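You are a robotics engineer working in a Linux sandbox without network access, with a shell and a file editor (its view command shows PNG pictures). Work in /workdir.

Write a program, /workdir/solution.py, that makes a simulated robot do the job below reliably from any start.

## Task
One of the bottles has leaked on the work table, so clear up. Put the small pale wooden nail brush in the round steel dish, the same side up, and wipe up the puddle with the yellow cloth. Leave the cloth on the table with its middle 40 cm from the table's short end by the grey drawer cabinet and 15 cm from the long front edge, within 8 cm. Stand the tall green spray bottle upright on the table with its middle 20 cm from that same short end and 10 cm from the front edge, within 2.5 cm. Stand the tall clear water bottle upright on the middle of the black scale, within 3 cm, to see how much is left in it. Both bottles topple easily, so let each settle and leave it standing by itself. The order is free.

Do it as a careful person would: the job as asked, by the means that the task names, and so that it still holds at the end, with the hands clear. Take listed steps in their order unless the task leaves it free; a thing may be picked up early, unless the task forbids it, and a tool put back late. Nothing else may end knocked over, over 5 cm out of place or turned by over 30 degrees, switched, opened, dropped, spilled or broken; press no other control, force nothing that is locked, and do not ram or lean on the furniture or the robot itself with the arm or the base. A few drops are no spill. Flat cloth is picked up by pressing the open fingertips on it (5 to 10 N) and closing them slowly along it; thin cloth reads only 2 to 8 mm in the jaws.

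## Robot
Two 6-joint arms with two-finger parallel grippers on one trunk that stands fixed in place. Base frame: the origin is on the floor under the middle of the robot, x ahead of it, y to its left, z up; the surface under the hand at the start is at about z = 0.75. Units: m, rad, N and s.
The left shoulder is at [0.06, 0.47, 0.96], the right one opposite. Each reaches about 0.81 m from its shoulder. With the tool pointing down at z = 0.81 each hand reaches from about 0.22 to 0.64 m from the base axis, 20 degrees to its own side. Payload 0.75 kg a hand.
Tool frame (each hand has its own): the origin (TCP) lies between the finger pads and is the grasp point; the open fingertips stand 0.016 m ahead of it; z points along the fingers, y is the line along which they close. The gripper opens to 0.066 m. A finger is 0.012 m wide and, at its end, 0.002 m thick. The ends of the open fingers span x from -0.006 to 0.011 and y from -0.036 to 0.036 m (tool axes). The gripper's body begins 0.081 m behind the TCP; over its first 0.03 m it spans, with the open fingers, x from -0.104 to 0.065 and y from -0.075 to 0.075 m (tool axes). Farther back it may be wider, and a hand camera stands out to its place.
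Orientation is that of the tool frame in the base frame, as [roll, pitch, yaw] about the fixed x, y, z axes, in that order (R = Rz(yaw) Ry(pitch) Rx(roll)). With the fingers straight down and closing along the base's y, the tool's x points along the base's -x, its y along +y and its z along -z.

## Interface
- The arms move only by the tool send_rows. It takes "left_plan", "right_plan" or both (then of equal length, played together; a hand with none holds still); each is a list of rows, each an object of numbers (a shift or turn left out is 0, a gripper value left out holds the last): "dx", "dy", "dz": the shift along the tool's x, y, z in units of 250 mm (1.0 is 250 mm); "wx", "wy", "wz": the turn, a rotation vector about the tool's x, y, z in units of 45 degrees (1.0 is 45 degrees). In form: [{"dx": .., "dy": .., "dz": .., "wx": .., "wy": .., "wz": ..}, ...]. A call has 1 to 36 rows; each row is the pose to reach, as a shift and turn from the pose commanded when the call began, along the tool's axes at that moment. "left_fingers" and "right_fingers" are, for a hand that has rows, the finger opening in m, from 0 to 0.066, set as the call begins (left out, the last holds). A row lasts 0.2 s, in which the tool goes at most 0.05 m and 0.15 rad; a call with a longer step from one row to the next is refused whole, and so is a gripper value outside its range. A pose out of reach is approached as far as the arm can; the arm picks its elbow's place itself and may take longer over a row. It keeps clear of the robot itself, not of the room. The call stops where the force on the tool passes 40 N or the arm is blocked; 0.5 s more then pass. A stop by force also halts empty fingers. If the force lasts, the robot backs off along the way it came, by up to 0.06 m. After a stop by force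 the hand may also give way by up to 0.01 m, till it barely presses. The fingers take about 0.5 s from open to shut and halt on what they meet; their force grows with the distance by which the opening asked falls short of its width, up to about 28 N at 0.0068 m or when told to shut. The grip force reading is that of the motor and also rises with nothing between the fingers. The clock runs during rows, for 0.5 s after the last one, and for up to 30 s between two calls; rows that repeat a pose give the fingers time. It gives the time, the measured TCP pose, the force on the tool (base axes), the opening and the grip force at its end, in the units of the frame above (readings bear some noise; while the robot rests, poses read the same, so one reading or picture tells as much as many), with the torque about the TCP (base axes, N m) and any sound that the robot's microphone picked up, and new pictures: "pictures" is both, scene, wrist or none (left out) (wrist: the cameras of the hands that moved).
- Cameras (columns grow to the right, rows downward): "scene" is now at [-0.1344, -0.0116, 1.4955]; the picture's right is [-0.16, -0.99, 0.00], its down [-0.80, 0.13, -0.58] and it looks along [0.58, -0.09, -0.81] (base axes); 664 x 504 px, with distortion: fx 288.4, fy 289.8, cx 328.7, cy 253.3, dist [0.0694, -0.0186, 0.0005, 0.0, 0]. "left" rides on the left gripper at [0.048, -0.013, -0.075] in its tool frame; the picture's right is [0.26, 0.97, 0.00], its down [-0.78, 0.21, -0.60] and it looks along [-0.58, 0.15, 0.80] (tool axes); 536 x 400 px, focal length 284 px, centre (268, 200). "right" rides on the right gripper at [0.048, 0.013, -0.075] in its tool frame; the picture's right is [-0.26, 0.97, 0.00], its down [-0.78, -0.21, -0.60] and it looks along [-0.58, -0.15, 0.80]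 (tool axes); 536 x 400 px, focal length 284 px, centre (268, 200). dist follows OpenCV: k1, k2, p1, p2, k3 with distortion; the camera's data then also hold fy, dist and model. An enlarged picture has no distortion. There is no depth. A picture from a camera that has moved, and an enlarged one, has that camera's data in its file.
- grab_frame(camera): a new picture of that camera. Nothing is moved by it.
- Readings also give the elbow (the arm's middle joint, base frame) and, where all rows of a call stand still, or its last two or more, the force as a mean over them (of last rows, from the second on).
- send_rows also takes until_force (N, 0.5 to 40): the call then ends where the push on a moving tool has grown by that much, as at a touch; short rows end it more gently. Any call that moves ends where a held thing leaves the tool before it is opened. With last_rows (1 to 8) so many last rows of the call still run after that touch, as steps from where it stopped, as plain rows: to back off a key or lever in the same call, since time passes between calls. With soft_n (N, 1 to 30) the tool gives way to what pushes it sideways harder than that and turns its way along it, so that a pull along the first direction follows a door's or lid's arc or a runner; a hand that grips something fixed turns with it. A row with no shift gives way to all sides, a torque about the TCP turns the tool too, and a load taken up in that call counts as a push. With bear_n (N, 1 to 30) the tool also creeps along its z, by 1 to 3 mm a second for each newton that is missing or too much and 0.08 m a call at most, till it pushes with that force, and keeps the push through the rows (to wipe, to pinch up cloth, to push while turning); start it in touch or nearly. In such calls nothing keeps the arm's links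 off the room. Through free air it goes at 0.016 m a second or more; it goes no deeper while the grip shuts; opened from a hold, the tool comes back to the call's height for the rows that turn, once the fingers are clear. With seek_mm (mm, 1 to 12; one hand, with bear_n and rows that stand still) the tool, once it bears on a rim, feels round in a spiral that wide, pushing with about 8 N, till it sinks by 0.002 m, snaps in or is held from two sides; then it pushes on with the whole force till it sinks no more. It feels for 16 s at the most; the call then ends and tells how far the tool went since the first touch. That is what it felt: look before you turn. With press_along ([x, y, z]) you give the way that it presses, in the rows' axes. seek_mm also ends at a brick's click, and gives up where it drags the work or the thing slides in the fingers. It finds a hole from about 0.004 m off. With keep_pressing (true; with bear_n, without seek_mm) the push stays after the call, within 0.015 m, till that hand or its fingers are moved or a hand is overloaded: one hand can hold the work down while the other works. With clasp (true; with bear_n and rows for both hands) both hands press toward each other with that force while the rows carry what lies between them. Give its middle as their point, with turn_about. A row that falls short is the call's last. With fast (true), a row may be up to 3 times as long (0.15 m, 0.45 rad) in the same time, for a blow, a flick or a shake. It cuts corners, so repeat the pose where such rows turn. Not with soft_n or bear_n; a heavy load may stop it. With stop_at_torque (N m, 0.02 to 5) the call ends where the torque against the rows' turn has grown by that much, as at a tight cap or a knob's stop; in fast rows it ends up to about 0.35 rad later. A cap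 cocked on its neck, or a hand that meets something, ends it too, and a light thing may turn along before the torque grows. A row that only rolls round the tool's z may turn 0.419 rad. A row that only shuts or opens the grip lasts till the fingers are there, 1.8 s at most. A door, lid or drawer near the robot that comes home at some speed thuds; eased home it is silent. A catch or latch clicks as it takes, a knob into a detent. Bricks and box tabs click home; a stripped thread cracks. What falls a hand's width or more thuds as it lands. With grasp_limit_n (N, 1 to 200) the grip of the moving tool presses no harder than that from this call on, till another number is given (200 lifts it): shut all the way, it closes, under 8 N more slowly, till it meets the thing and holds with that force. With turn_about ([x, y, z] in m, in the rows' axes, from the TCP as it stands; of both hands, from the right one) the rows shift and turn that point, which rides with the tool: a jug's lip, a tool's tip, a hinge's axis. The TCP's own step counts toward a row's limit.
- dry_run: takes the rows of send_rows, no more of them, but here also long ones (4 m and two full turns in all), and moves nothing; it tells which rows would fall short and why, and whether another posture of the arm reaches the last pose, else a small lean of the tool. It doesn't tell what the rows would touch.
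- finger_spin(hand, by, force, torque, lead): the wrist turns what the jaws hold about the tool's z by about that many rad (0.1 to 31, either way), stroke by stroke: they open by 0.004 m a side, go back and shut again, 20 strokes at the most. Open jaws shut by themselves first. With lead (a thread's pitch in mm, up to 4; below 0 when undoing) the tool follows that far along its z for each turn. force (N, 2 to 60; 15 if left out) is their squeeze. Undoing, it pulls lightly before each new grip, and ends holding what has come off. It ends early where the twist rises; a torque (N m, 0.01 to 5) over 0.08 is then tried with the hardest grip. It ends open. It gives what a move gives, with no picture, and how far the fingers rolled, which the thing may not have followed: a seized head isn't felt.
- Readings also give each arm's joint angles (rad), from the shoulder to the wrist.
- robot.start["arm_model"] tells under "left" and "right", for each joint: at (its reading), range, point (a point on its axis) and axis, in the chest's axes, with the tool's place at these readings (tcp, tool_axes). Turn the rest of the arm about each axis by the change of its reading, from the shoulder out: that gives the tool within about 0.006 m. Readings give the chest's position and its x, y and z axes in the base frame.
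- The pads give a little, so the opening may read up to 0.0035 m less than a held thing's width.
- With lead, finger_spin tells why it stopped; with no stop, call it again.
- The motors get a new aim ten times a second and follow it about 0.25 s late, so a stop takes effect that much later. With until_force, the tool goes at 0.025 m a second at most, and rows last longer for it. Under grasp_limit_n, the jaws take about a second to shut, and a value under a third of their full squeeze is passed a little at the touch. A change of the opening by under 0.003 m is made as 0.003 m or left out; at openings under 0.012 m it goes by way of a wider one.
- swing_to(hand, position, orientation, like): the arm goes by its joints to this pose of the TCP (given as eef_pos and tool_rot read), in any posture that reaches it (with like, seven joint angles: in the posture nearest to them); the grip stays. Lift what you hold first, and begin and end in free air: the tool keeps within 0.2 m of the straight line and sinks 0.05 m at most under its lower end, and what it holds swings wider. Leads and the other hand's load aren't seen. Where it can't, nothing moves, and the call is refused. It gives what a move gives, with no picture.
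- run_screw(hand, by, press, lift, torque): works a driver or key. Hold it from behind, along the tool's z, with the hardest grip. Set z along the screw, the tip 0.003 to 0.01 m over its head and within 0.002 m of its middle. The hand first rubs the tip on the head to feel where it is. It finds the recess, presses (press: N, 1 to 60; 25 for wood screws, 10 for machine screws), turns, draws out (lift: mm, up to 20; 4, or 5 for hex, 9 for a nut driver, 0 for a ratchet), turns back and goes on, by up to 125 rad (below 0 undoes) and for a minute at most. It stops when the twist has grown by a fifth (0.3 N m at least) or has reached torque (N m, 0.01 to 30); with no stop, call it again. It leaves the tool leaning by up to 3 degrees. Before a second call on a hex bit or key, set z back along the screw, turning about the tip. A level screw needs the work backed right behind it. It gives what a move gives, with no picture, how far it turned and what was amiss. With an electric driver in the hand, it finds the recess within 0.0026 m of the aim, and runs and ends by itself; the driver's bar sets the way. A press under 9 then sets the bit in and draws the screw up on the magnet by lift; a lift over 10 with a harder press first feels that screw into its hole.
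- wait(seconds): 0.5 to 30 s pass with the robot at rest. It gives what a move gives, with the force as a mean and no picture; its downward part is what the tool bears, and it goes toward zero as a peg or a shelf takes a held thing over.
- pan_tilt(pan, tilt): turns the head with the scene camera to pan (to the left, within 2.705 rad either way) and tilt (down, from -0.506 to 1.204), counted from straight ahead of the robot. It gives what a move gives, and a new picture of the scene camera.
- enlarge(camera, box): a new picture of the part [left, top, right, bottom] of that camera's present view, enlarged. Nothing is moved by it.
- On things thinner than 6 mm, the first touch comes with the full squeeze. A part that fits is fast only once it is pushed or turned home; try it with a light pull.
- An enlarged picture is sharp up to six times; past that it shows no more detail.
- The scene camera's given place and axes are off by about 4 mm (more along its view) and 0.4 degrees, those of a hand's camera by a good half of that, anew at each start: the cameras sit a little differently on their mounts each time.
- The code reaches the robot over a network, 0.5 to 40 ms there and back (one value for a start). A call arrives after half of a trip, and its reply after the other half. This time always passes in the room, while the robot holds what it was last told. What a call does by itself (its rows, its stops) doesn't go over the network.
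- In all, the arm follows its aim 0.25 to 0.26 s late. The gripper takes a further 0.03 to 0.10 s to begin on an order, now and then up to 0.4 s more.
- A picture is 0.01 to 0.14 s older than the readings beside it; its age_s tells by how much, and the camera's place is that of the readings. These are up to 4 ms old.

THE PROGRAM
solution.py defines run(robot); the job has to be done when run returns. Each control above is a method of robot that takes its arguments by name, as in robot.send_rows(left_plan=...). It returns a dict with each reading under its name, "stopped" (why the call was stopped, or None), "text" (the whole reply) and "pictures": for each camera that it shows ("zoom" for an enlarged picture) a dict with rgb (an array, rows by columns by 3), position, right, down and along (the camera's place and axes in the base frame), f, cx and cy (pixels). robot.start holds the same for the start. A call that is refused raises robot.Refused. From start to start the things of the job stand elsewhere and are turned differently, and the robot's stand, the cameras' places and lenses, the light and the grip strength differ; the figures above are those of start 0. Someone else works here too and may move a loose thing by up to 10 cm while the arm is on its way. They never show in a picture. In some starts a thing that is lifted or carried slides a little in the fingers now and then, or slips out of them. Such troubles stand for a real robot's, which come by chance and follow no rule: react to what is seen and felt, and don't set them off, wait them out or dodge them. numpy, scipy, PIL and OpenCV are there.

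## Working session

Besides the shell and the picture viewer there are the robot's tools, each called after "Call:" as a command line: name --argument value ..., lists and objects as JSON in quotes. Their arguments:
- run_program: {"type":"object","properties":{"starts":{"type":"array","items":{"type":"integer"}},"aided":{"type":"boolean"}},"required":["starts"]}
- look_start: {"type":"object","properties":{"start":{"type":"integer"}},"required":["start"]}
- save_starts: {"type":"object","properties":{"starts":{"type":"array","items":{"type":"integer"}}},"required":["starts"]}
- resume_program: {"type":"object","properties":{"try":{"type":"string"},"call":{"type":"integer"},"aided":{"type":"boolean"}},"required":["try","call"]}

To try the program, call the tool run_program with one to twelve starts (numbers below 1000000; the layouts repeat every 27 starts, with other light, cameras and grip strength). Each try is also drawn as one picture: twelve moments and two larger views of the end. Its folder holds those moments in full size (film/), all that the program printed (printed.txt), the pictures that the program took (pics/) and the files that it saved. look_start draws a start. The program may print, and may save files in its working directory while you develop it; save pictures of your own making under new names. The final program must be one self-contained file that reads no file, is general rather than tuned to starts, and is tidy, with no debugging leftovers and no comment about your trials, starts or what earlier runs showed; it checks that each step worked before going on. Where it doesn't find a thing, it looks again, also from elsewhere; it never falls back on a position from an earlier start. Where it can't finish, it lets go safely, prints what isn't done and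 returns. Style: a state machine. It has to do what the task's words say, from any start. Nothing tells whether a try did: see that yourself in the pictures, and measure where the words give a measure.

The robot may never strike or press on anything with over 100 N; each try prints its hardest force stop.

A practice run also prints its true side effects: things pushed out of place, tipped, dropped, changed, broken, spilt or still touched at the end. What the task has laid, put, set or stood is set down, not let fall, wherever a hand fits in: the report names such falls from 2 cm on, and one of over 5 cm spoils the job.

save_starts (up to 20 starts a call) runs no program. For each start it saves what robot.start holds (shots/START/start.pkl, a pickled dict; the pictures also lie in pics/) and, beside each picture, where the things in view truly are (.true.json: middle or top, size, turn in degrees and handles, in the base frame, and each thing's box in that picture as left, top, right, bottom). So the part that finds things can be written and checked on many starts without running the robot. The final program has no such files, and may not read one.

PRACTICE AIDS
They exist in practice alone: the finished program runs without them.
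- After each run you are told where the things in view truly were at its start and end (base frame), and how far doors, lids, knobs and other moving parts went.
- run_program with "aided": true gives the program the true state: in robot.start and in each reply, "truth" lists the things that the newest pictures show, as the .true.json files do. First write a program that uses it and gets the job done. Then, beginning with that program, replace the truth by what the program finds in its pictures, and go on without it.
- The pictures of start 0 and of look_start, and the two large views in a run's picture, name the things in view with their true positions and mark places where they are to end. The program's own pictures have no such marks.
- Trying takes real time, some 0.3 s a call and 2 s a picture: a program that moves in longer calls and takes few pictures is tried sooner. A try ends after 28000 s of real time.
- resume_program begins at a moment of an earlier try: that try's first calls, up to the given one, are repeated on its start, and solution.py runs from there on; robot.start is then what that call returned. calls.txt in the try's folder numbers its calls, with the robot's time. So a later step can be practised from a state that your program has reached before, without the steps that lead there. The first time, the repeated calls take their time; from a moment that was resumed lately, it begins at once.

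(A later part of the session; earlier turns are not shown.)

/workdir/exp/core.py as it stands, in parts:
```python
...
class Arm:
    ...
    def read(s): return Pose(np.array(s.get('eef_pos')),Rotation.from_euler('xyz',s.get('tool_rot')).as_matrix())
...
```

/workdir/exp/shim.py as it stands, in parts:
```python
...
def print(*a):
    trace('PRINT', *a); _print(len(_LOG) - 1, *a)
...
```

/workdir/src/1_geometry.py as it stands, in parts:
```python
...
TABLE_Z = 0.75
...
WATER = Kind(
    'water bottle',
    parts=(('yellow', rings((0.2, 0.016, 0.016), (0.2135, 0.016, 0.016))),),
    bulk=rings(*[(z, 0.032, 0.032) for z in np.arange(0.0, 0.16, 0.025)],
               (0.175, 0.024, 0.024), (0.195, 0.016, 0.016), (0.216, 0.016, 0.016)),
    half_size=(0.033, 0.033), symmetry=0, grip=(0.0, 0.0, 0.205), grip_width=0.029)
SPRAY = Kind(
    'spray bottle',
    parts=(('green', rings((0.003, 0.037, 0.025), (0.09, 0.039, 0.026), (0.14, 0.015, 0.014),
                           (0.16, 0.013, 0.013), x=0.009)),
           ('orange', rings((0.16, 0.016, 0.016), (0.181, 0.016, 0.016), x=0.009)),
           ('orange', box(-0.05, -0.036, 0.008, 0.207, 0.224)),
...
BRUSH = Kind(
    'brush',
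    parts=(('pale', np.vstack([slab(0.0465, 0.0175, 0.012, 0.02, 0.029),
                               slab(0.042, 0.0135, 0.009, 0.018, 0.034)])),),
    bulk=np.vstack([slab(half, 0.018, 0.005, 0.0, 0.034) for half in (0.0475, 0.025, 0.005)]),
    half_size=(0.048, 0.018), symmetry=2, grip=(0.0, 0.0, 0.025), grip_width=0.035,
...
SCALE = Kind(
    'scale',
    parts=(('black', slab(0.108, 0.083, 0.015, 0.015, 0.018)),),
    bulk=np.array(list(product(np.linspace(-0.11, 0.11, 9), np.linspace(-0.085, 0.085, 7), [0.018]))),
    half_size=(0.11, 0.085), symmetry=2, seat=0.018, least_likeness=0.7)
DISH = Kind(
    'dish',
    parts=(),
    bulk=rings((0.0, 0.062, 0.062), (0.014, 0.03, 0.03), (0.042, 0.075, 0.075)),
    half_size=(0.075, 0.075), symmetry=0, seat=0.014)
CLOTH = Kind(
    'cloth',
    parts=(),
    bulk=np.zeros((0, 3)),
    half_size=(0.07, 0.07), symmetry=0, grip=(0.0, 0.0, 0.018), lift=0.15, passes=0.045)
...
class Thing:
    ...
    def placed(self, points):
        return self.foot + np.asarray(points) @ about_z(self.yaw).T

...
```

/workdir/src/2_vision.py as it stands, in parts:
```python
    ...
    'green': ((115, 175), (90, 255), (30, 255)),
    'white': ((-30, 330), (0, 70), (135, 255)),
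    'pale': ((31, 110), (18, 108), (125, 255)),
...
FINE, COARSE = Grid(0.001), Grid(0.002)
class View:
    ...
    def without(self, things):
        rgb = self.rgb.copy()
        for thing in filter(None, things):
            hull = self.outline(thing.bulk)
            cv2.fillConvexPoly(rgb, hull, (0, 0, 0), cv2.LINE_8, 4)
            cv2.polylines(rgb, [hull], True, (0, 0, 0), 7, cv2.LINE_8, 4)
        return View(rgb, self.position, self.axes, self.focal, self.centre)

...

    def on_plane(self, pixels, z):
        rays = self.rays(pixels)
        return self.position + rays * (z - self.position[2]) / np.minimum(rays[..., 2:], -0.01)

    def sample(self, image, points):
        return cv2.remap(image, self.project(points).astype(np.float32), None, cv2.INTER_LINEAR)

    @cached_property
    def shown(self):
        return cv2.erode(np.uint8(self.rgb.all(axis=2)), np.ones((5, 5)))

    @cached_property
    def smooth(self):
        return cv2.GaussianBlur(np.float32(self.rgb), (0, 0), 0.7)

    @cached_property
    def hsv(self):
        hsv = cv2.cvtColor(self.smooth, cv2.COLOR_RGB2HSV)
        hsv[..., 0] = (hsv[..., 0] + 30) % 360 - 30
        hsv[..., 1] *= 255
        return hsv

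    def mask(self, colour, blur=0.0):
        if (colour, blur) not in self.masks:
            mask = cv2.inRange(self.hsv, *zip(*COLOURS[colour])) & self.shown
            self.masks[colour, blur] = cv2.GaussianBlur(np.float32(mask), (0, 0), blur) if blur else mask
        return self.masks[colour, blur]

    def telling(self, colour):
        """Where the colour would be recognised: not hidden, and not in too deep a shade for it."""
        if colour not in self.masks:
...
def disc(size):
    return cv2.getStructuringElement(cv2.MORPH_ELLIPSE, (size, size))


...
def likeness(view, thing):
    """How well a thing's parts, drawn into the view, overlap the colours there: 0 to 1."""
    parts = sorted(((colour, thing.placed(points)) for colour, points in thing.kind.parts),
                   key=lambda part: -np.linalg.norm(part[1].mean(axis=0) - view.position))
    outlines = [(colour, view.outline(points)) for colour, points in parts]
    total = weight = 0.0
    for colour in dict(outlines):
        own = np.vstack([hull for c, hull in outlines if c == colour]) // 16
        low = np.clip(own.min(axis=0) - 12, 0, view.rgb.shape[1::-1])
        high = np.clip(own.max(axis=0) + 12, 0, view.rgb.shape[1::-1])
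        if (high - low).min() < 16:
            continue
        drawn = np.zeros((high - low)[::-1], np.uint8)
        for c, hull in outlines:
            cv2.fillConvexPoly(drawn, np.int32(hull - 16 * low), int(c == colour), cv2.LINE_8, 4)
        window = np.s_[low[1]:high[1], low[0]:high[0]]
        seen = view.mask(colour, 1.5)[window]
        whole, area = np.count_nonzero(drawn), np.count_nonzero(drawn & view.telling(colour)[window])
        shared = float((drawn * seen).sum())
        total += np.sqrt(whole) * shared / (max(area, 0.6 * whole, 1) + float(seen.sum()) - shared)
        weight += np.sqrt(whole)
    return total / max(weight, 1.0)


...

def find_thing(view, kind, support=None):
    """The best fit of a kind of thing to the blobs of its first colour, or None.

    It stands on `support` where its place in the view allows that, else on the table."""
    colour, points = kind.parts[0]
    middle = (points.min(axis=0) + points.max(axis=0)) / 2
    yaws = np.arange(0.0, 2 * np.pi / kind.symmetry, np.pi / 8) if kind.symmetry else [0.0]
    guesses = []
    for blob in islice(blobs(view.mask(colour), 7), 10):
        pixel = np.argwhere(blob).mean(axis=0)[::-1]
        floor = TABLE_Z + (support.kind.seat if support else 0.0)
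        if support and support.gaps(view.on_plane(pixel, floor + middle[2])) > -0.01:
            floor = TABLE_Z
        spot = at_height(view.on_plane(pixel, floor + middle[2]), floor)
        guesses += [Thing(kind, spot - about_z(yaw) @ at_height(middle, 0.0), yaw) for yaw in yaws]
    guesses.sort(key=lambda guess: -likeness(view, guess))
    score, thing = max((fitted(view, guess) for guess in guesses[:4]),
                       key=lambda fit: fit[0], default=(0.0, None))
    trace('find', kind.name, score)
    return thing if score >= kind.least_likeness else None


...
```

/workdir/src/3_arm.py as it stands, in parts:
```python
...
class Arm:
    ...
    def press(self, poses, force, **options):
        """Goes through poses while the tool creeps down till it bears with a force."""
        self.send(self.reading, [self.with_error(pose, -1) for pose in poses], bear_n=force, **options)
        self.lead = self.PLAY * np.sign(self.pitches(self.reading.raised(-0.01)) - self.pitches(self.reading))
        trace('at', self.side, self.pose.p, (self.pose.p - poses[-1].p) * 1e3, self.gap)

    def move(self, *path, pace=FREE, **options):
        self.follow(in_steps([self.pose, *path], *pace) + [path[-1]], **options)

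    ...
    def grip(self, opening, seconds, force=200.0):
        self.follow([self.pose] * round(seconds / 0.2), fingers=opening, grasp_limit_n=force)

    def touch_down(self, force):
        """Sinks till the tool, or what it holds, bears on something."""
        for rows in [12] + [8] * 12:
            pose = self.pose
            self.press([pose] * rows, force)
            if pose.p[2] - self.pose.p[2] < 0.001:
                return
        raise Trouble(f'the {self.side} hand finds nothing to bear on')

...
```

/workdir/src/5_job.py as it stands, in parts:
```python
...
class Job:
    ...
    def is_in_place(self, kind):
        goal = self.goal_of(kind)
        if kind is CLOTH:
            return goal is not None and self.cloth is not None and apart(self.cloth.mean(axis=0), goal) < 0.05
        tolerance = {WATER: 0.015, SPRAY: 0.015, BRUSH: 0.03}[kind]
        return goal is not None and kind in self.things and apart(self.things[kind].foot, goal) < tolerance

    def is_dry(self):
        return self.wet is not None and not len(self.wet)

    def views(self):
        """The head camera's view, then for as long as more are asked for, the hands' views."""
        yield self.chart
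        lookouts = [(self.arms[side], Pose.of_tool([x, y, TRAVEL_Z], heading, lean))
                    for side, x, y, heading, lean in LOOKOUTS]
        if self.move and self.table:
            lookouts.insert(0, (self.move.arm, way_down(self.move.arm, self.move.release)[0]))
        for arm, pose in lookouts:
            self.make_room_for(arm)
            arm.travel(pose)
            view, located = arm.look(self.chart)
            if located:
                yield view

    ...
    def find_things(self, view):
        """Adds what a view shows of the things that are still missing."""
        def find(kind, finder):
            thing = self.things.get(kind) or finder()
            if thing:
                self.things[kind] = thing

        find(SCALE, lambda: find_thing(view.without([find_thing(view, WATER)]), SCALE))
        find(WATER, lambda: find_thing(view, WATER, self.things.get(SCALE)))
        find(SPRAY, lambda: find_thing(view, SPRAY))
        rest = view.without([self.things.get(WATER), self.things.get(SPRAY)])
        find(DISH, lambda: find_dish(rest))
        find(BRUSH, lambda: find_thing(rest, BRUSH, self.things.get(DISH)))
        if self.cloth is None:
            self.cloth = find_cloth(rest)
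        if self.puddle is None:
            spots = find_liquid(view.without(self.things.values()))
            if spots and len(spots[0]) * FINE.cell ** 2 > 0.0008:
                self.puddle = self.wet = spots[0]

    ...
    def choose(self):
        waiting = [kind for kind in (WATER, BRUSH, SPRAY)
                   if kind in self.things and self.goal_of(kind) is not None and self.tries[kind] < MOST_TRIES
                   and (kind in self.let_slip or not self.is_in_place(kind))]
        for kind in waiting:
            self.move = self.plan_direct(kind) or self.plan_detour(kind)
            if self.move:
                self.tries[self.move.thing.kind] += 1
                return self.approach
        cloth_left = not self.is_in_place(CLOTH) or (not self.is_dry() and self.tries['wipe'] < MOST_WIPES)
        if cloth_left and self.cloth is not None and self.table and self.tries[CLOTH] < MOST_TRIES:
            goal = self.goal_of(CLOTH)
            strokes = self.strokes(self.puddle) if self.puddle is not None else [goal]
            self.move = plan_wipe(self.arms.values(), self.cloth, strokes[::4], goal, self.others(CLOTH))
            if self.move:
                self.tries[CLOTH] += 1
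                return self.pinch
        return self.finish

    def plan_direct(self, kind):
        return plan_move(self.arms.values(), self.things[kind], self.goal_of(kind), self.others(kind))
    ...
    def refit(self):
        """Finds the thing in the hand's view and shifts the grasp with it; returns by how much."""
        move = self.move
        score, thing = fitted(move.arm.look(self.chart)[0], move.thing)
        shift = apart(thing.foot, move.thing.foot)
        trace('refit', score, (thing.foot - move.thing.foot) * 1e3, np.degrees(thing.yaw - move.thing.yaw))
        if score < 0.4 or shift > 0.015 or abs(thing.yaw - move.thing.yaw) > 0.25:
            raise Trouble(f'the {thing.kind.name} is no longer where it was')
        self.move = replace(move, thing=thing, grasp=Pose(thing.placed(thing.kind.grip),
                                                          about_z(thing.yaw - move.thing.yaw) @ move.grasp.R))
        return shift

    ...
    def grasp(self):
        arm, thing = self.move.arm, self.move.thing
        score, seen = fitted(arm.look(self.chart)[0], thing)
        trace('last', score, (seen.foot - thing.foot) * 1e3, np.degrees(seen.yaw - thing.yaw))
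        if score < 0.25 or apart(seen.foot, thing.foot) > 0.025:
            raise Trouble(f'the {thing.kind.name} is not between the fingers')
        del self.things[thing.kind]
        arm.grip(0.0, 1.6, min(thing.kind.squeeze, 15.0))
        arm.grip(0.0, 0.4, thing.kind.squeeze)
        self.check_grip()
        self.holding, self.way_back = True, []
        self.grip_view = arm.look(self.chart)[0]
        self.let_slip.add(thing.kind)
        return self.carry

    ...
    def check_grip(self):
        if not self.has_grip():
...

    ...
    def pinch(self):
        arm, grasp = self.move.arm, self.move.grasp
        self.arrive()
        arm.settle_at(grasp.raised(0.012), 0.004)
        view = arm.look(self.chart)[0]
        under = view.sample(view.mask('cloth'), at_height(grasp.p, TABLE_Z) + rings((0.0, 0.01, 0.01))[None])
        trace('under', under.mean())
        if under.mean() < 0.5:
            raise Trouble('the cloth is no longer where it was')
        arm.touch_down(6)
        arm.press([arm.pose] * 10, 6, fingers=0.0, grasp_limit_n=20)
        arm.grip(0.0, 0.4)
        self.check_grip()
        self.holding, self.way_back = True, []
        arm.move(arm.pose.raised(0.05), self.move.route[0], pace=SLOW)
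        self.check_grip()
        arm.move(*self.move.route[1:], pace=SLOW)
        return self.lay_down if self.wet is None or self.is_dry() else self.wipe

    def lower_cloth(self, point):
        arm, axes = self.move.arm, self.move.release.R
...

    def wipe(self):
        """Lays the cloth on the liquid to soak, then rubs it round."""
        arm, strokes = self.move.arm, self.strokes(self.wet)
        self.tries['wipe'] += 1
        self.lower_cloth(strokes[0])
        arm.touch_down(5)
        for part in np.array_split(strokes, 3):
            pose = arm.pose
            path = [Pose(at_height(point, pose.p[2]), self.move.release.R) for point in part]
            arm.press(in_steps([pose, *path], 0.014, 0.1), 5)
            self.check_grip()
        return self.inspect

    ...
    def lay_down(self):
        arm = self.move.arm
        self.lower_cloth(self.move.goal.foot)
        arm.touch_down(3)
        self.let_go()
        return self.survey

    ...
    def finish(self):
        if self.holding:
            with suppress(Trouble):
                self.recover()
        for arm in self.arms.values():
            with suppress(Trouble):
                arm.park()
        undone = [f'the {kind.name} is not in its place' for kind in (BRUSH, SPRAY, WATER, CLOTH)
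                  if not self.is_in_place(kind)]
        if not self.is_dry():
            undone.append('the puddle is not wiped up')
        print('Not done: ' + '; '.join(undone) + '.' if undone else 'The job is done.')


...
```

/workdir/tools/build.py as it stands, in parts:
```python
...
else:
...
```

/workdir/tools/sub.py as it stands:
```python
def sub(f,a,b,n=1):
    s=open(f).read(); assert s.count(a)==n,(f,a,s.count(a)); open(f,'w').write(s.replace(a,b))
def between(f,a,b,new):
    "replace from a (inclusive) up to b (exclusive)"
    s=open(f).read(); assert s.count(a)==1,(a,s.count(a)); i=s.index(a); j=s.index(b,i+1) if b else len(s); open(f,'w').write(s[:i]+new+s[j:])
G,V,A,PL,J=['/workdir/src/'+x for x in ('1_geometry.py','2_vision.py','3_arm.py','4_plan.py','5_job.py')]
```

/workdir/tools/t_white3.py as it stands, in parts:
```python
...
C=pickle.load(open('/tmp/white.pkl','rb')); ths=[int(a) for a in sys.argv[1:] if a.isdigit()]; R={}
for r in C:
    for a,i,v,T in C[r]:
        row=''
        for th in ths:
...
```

View /workdir/v/a.png

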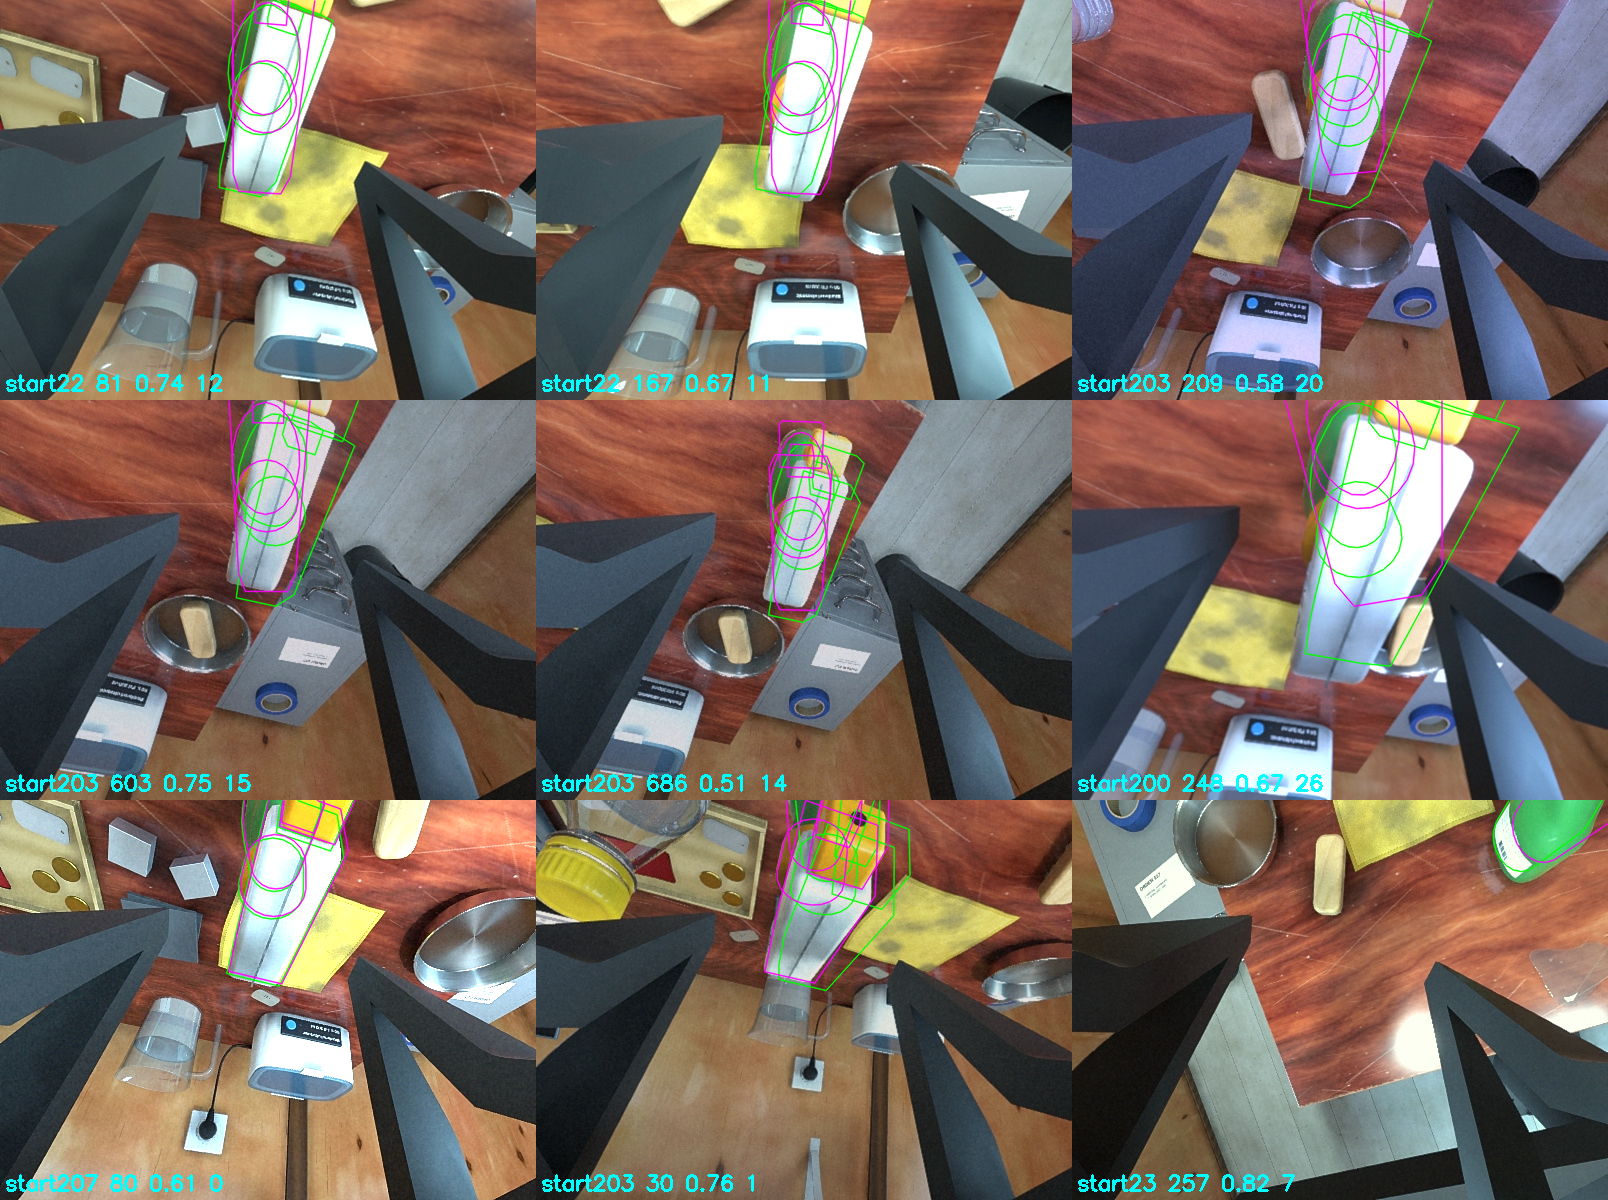

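```bash
cd /workdir && python - <<'EOF'
import sys; sys.path.insert(0,'tools')
from sub import *
sub(V,"""        total += np.sqrt(whole) * shared / (max(area, 0.6 * whole, 1) + float(seen.sum()) - shared)
        weight += np.sqrt(whole)
""","""        either = max(area, 0.6 * whole, 1) + float(seen.sum()) - shared
        total += shared / np.sqrt(either)
        weight += np.sqrt(either)
""")
s=open('tools/t_white3.py').read().replace("for a,i,v,T in C[r]:","for a,i,v,T in C[r]:\n        if r=='014_start23' and i>230: continue")
open('tools/t_white3.py','w').write(s)
EOF
time python tools/t_white3.py 135 170 200
```

```text
start22 head 158 -13.0  | 0.67  5.7    3.6 | 0.70  5.6    3.2 | 0.69  7.3    9.0
start22 last 169 -13.0  | 0.57  8.6    6.0 | 0.59  5.3   -0.1 | 0.63  3.7   -0.5
start200 head 235 1.0  | 0.64  4.4    2.8 | 0.65  4.1    7.4 | 0.67  3.9    6.5
start200 head 273 2.0  | 0.68  5.3    2.8 | 0.68  5.9    4.9 | 0.70  5.4    6.7
start200 head 315 2.0  | 0.65  5.2    2.7 | 0.65  5.8    4.7 | 0.66  5.4    6.7
start200 last 159 0.0  | 0.75  3.4   10.3 | 0.77  3.9    7.6 | 0.71  6.0   16.2
start200 last 248 1.0  | 0.54  9.7   13.5 | 0.55  8.4   13.5 | 0.56  4.3   -0.3
start202 head 180 -2.0  | 0.70  1.7    1.7 | 0.70  3.4    7.1 | 0.69  3.7   10.0
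start202 head 195 -2.0  | 0.70  1.8    2.5 | 0.70  3.5    7.8 | 0.70  3.8    9.9
start202 head 289 -2.0  | 0.67  2.9    5.5 | 0.70  4.1    8.1 | 0.69  4.2   11.2
start202 head 330 -2.0  | 0.67  2.7    4.6 | 0.69  3.4    7.0 | 0.69  3.5   10.7
start202 last 89 0.0  | 0.58  1.9   -0.5 | 0.60  4.3    5.5 | 0.52  4.9    6.3
start203 head 110 2.0  | 0.70  8.6    1.8 | 0.69  7.8    3.8 | 0.69  8.6    6.1
start203 head 253 9.0  | 0.62 10.9    9.1 | 0.64  9.1    9.5 | 0.65  9.2   10.0
start203 head 337 9.0  | 0.62  9.4    8.2 | 0.64  9.4    9.4 | 0.65  9.4   10.1
start203 head 390 9.0  | 0.63 10.9    9.1 | 0.65  9.3   10.3 | 0.65  9.2   10.4
start203 head 582 9.0  | 0.61  9.5    8.7 | 0.63  9.4    9.4 | 0.64  9.3   10.1
start203 head 613 9.0  | 0.61  9.6    8.2 | 0.63  9.6    9.8 | 0.64  9.5    9.5
start203 head 642 9.0  | 0.61  9.4    9.2 | 0.63  9.3    9.5 | 0.64  8.9   10.5
start203 head 668 9.0  | 0.61 10.2    8.5 | 0.63  9.5    9.4 | 0.64  9.4   10.4
start203 head 696 9.0  | 0.61  9.8    9.0 | 0.63  9.7    9.6 | 0.64  9.5   10.0
start203 head 722 9.0  | 0.62 10.5    8.4 | 0.63  9.2    9.5 | 0.64  9.1   10.1
start203 last 33 0.0  | 0.69  3.8    5.5 | 0.67  1.9    8.1 | 0.65  3.8    4.0
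start203 refit 605 9.0  | 0.50 26.5   29.5 | 0.58 17.2    5.8 | 0.64 17.3    6.9
start204 last 225 18.0  | 0.64  9.5   10.0 | 0.64  7.2    8.5 | 0.55  4.0    5.9
start207 head 124 -34.0  | 0.68  3.1    3.0 | 0.68  4.3    6.4 | 0.71  5.1    7.8
start207 head 189 -34.0  | 0.68  3.2    2.8 | 0.70  4.4    5.3 | 0.71  5.1    8.0
start207 head 265 -32.0  | 0.62  5.0    6.3 | 0.64  4.9    5.8 | 0.63  7.3   11.2
start207 last 84 0.0  | 0.46  5.5    9.0 | 0.51  3.8    1.1 | 0.50  3.9    2.1
start23 last 164 0.0  | 0.63 13.0    8.9 | 0.66 15.1   14.0 | 0.65 17.7   17.7
('head', 135) 72 score min/10/50 0.61 0.62 0.70 pos [ 5.7 10.9 12. ] yaw [1.3 8.2 9.2] miss 0
('head', 170) 72 score min/10/50 0.63 0.64 0.70 pos [ 6.   9.7 13.2] yaw [ 1.8  9.4 10.3] miss 0
('head', 200) 72 score min/10/50 0.63 0.64 0.71 pos [ 6.5  9.7 13.2] yaw [ 2.  10.1 11.2] miss 0
('last', 135) 14 score min/10/50 0.42 0.48 0.63 pos [ 5.6  9.6 13. ] yaw [ 4.4 10.2 13.5] miss 0
('last', 170) 14 score min/10/50 0.42 0.51 0.64 pos [ 4.8  8.3 15.1] yaw [ 3.4 12.  14. ] miss 0
('last', 200) 14 score min/10/50 0.44 0.51 0.64 pos [ 4.1  8.1 17.7] yaw [ 2.1 13.2 17.7] miss 0
('refit', 135) 44 score min/10/50 0.50 0.52 0.64 pos [ 6.1 11.6 26.5] yaw [ 0.8  3.1 29.5] miss 0
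('refit', 170) 44 score min/10/50 0.52 0.55 0.65 pos [ 6.1 11.8 17.2] yaw [0.9 3.4 5.8] miss 0
('refit', 200) 44 score min/10/50 0.52 0.54 0.66 pos [ 5.9 13.  34.2] yaw [1.  4.2 6.9] miss 0
real	1m9.206s
user	1m6.931s
sys	0m2.385s
```

```bash
cd /workdir && python - <<'EOF'
import sys; sys.path.insert(0,'tools')
from sub import *
sub(V,"(0, 70), (135, 255)),","(0, 70), (170, 255)),")
sub(V,'''    @cached_property
    def grain(self):''','''    @cached_property
    def tabletop(self):
        """The hull of the wood."""
        plane = COARSE.plane()
        wood = cv2.morphologyEx(self.sample(self.mask('wood'), plane), cv2.MORPH_OPEN, disc(9))
        return cv2.convexHull(np.float32(plane[wood > 0][:, :2]))

    def allows(self, thing):
        """Whether a thing can be there: on the table, and not where this view shows bare wood."""
        if self.tabletop is None or cv2.pointPolygonTest(self.tabletop, tuple(thing.foot[:2]), False) < 0:
            return False
        middles = [thing.placed(points).mean(axis=0) for _, points in thing.kind.parts[:1]]
        return all(self.sample(self.mask('wood', 1.5), middle[None, None]).item() < 0.9 for middle in middles)

    @cached_property
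    def grain(self):''')
sub(V,"def find_thing(view, kind, support=None):","def find_thing(view, chart, kind, support=None):")
sub(V,"""    guesses.sort(key=lambda guess: -likeness(view, guess))
""","""    guesses = sorted(filter(chart.allows, guesses), key=lambda guess: -likeness(view, guess))
""")
sub(J,"""            if thing:
                self.things[kind] = thing

        find(SCALE, lambda: find_thing(view.without([find_thing(view, WATER)]), SCALE))
        find(WATER, lambda: find_thing(view, WATER, self.things.get(SCALE)))
        find(SPRAY, lambda: find_thing(view, SPRAY))
""","""            if thing and chart.allows(thing):
                self.things[kind] = thing

        chart = self.chart
        find(SCALE, lambda: find_thing(view.without([find_thing(view, chart, WATER)]), chart, SCALE))
        find(WATER, lambda: find_thing(view, chart, WATER, self.things.get(SCALE)))
        find(SPRAY, lambda: find_thing(view, chart, SPRAY))
""")
sub(J,"find_thing(rest, BRUSH, self.things.get(DISH))","find_thing(rest, chart, BRUSH, self.things.get(DISH))")
sub(J,"abs(thing.yaw - move.thing.yaw) > 0.25","abs(thing.yaw - move.thing.yaw) > 0.35")
sub(A,'''    def touch_down(self, force):
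        """Sinks till the tool, or what it holds, bears on something."""
        for rows in [12] + [8] * 12:
            pose = self.pose
            self.press([pose] * rows, force)
            if pose.p[2] - self.pose.p[2] < 0.001:
''','''    def touch_down(self, force, kind):
        """Sinks till a kind of thing, in the fingers or under them, bears on something."""
        for rows in [12] + [8] * 12:
            pose = self.pose
            if pose.p[2] < TABLE_Z + kind.grip[2] - 0.025:
                break
            self.press([pose] * rows, force)
            if pose.p[2] - self.pose.p[2] < 0.001:
''')
s=open(J).read()
print([l for l in s.splitlines() if 'touch_down' in l])
sub(J,"""        self.check_grip()
        arm.touch_down(3)
        self.check_grip()""","""        self.check_grip()
        arm.touch_down(3, self.move.thing.kind)
        self.check_grip()""")
sub(J,"arm.touch_down(6)","arm.touch_down(6, CLOTH)")
sub(J,"arm.touch_down(5)","arm.touch_down(5, CLOTH)")
sub(J,"""        self.lower_cloth(self.move.goal.foot)
        arm.touch_down(3)""","""        self.lower_cloth(self.move.goal.foot)
        arm.touch_down(3, CLOTH)""")
sub(J,"""                self.check_grip()
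            arm.touch_down(3)""","""                self.check_grip()
            arm.touch_down(3, self.move.thing.kind)""")
sub(J,"""                return self.pinch
        return self.finish
""","""                return self.pinch
        self.tries['last look'] += 1
        return self.survey if self.undone() and self.tries['last look'] < 3 else self.finish
""")
sub(J,"""    def views(self):""","""    def undone(self):
        misplaced = [f'the {kind.name} is not in its place' for kind in (BRUSH, SPRAY, WATER, CLOTH)
                     if not self.is_in_place(kind)]
        return misplaced + ([] if self.is_dry() else ['the puddle is not wiped up'])

    def views(self):""")
between(J,"        undone = [f'the {kind.name} is not in its place'","        print('Not done","        undone = self.undone()\n")
EOF
grep -n "touch_down" src/*.py; grep -h "down \|state wipe" runs/015*/trace.txt | grep -v state | head -40; time python tools/t_find.py 015
```

```text
['        arm.touch_down(3)', '        arm.touch_down(6)', '        arm.touch_down(5)', '        arm.touch_down(3)', '            arm.touch_down(3)']
src/3_arm.py:222:    def touch_down(self, force, kind):
src/5_job.py:298:        arm.touch_down(3, self.move.thing.kind)
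src/5_job.py:338:        arm.touch_down(6, CLOTH)
src/5_job.py:360:        arm.touch_down(5, CLOTH)
src/5_job.py:384:        arm.touch_down(3, CLOTH)
src/5_job.py:399:            arm.touch_down(3, self.move.thing.kind)
67 down [-0.6701 -1.4227  1.6782]
135 down [-0.2374  0.0102 -0.191 ]
265 down [-0.1039  0.2276  0.968 ]
66 down [ 1.4038 -1.5437  3.142 ]
172 down [ 2.9583 -2.0239  0.9571]
281 down [-2.515   1.2223 -7.0991]
102 down [-0.2593  1.6312 -2.946 ]
181 down [ 0.9629  3.9541 -0.4963]
245 down [-1.1601  0.1663  2.0456]
329 down [ 0.1428  0.439  -5.8325]
63 down [-1.2168 -0.7133 -4.1319]
146 down [2.8444 0.5823 0.8376]
204 down [-0.3655  1.3492  0.3424]
283 down [ 3.5218 -0.8569 -1.9146]
62 down [-0.2653 -0.6614 -4.1958]
116 down [ 2.4624 -2.4224  1.9905]
181 down [ 1.5614  1.5037 -9.9438]
257 down [ 1.4162 -0.5089 -1.838 ]
64 down [-0.0281 -2.7516  1.9853]
164 down [ 0.2166  1.2443 -2.3377]
248 down [-0.8612  2.2608  0.7652]
64 down [-1.0525 -1.5545 -1.4299]
145 down [ 1.8306  0.6016 -2.7653]
217 down [ 0.4299  2.1401 -5.1428]
66 down [-1.8687 -1.225   2.1429]
164 down [1.9013 2.3868 3.9378]
224 down [-0.4581  3.3184 -0.7602]
291 down [-0.5625  0.7542  2.2372]
015 200 7  wa 0.86  4 sp 0.75  3 br 0.92  8 di 0.64  9 sc 0.91  0 cl 322 pud 39
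015 200 235  wa 0.83  3 sp 0.65  9 br 0.61 -- di 0.60  9 sc 0.85  0 cl 322 pud 42
015 200 315  wa 0.82  3 sp 0.65 10 br 0.60 -- di 0.68  9 sc 0.83  0 cl 75 pud 0
015 202 7  wa 0.85  1 sp 0.78  3 br 0.91  1 di 0.69  2 sc 0.91  0 cl 307 pud 37
015 202 195  wa 0.85  2 sp 0.70  4 br 0.89  3 di 0.62  2 sc 0.86  0 cl 309 pud 38
015 202 330  wa 0.84  2 sp 0.69  3 br 0.61 -- di 0.61  2 sc 0.86  0 cl 76 pud 0
015 203 6  wa 0.86  2 sp 0.75  2 br 0.90  2 di 0.61  8 sc 0.91  0 cl 308 pud 37
015 203 582  wa 0.77  1 sp 0.63  6 br 0.95  2 di 0.63  6 sc 0.91  0 cl 308 pud 39
015 203 722  wa 0.77  0 sp 0.63  6 br 0.95  2 di 0.63  6 sc 0.91  0 cl 308 pud 39
015 204 7  wa 0.84  1 sp 0.77  3 br 0.92  3 di 0.61  8 sc 0.91  0 cl 306 pud 37
015 204 212  wa 0.77  1 sp 0.75  4 br 0.95  3 di 0.61  8 sc 0.88  0 cl 303 pud 38
015 204 330  wa 0.76  1 sp 0.66  8 br 0.89  3 di 0.63  8 sc 0.86  0 cl 81 pud 0
015 207 6  wa 0.85  2 sp 0.75  2 br 0.91  3 di 0.65  3 sc 0.92  0 cl 139 pud 38
015 207 189  wa 0.86  1 sp 0.70  2 br 0.96  6 di 0.63  2 sc 0.88  0 cl 313 pud 40
015 207 306  wa 0.84  1 sp 0.63  5 br 0.71 17 di 0.47  4 sc 0.85  0 cl 130 pud 0
015 209 7  wa 0.86  2 sp 0.75  2 br 0.94  2 di 0.65  3 sc 0.92  0 cl 313 pud 38
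015 209 172  wa 0.86  1 sp 0.74  2 br 0.98  7 di 0.65  3 sc 0.88  0 cl 312 pud 40
015 209 297  wa 0.84  1 sp 0.67  0 br 0.97  7 di 0.70  3 sc 0.86  0 cl 137 pud 0
015 23 7  wa 0.80  3 sp 0.75  7 br 0.92  6 di 0.58  8 sc 0.90  0 cl 215 pud 37
015 23 153  wa 0.78  3 sp 0.74  7 br 0.97  5 di 0.58  8 sc 0.86  0 cl 215 pud 37
015 23 264  wa 0.78  3 sp 0.64  5 br 0.96  5 di 0.60  8 sc 0.83  0 cl 66 pud 0
015 24 7  wa 0.86  1 sp 0.79  1 br 0.88  1 di 0.61  2 sc 0.91  0 cl 312 pud 38
015 24 232  wa 0.82  1 sp 0.71  2 br 0.94  2 di 0.63  2 sc 0.86  0 cl 226 pud 32
015 24 338  wa 0.81  1 sp 0.70  2 br 0.94  2 di 0.64  2 sc 0.85  0 cl 96 pud 0
real	0m25.904s
user	0m25.296s
sys	0m1.488s
```

```bash
cd /workdir && for f in runs/015*/trace.txt; do grep " at " $f | sed 's/\[/ /g;s/\]/ /g' | awk '{if(m==""||$6<m)m=$6} END{printf "%s ",m}'; done; echo; python tools/build.py
```

```text
0.7667 0.7679 0.7728 0.7628 0.7664 0.7683 0.7647 0.7675 
1450 lines
```

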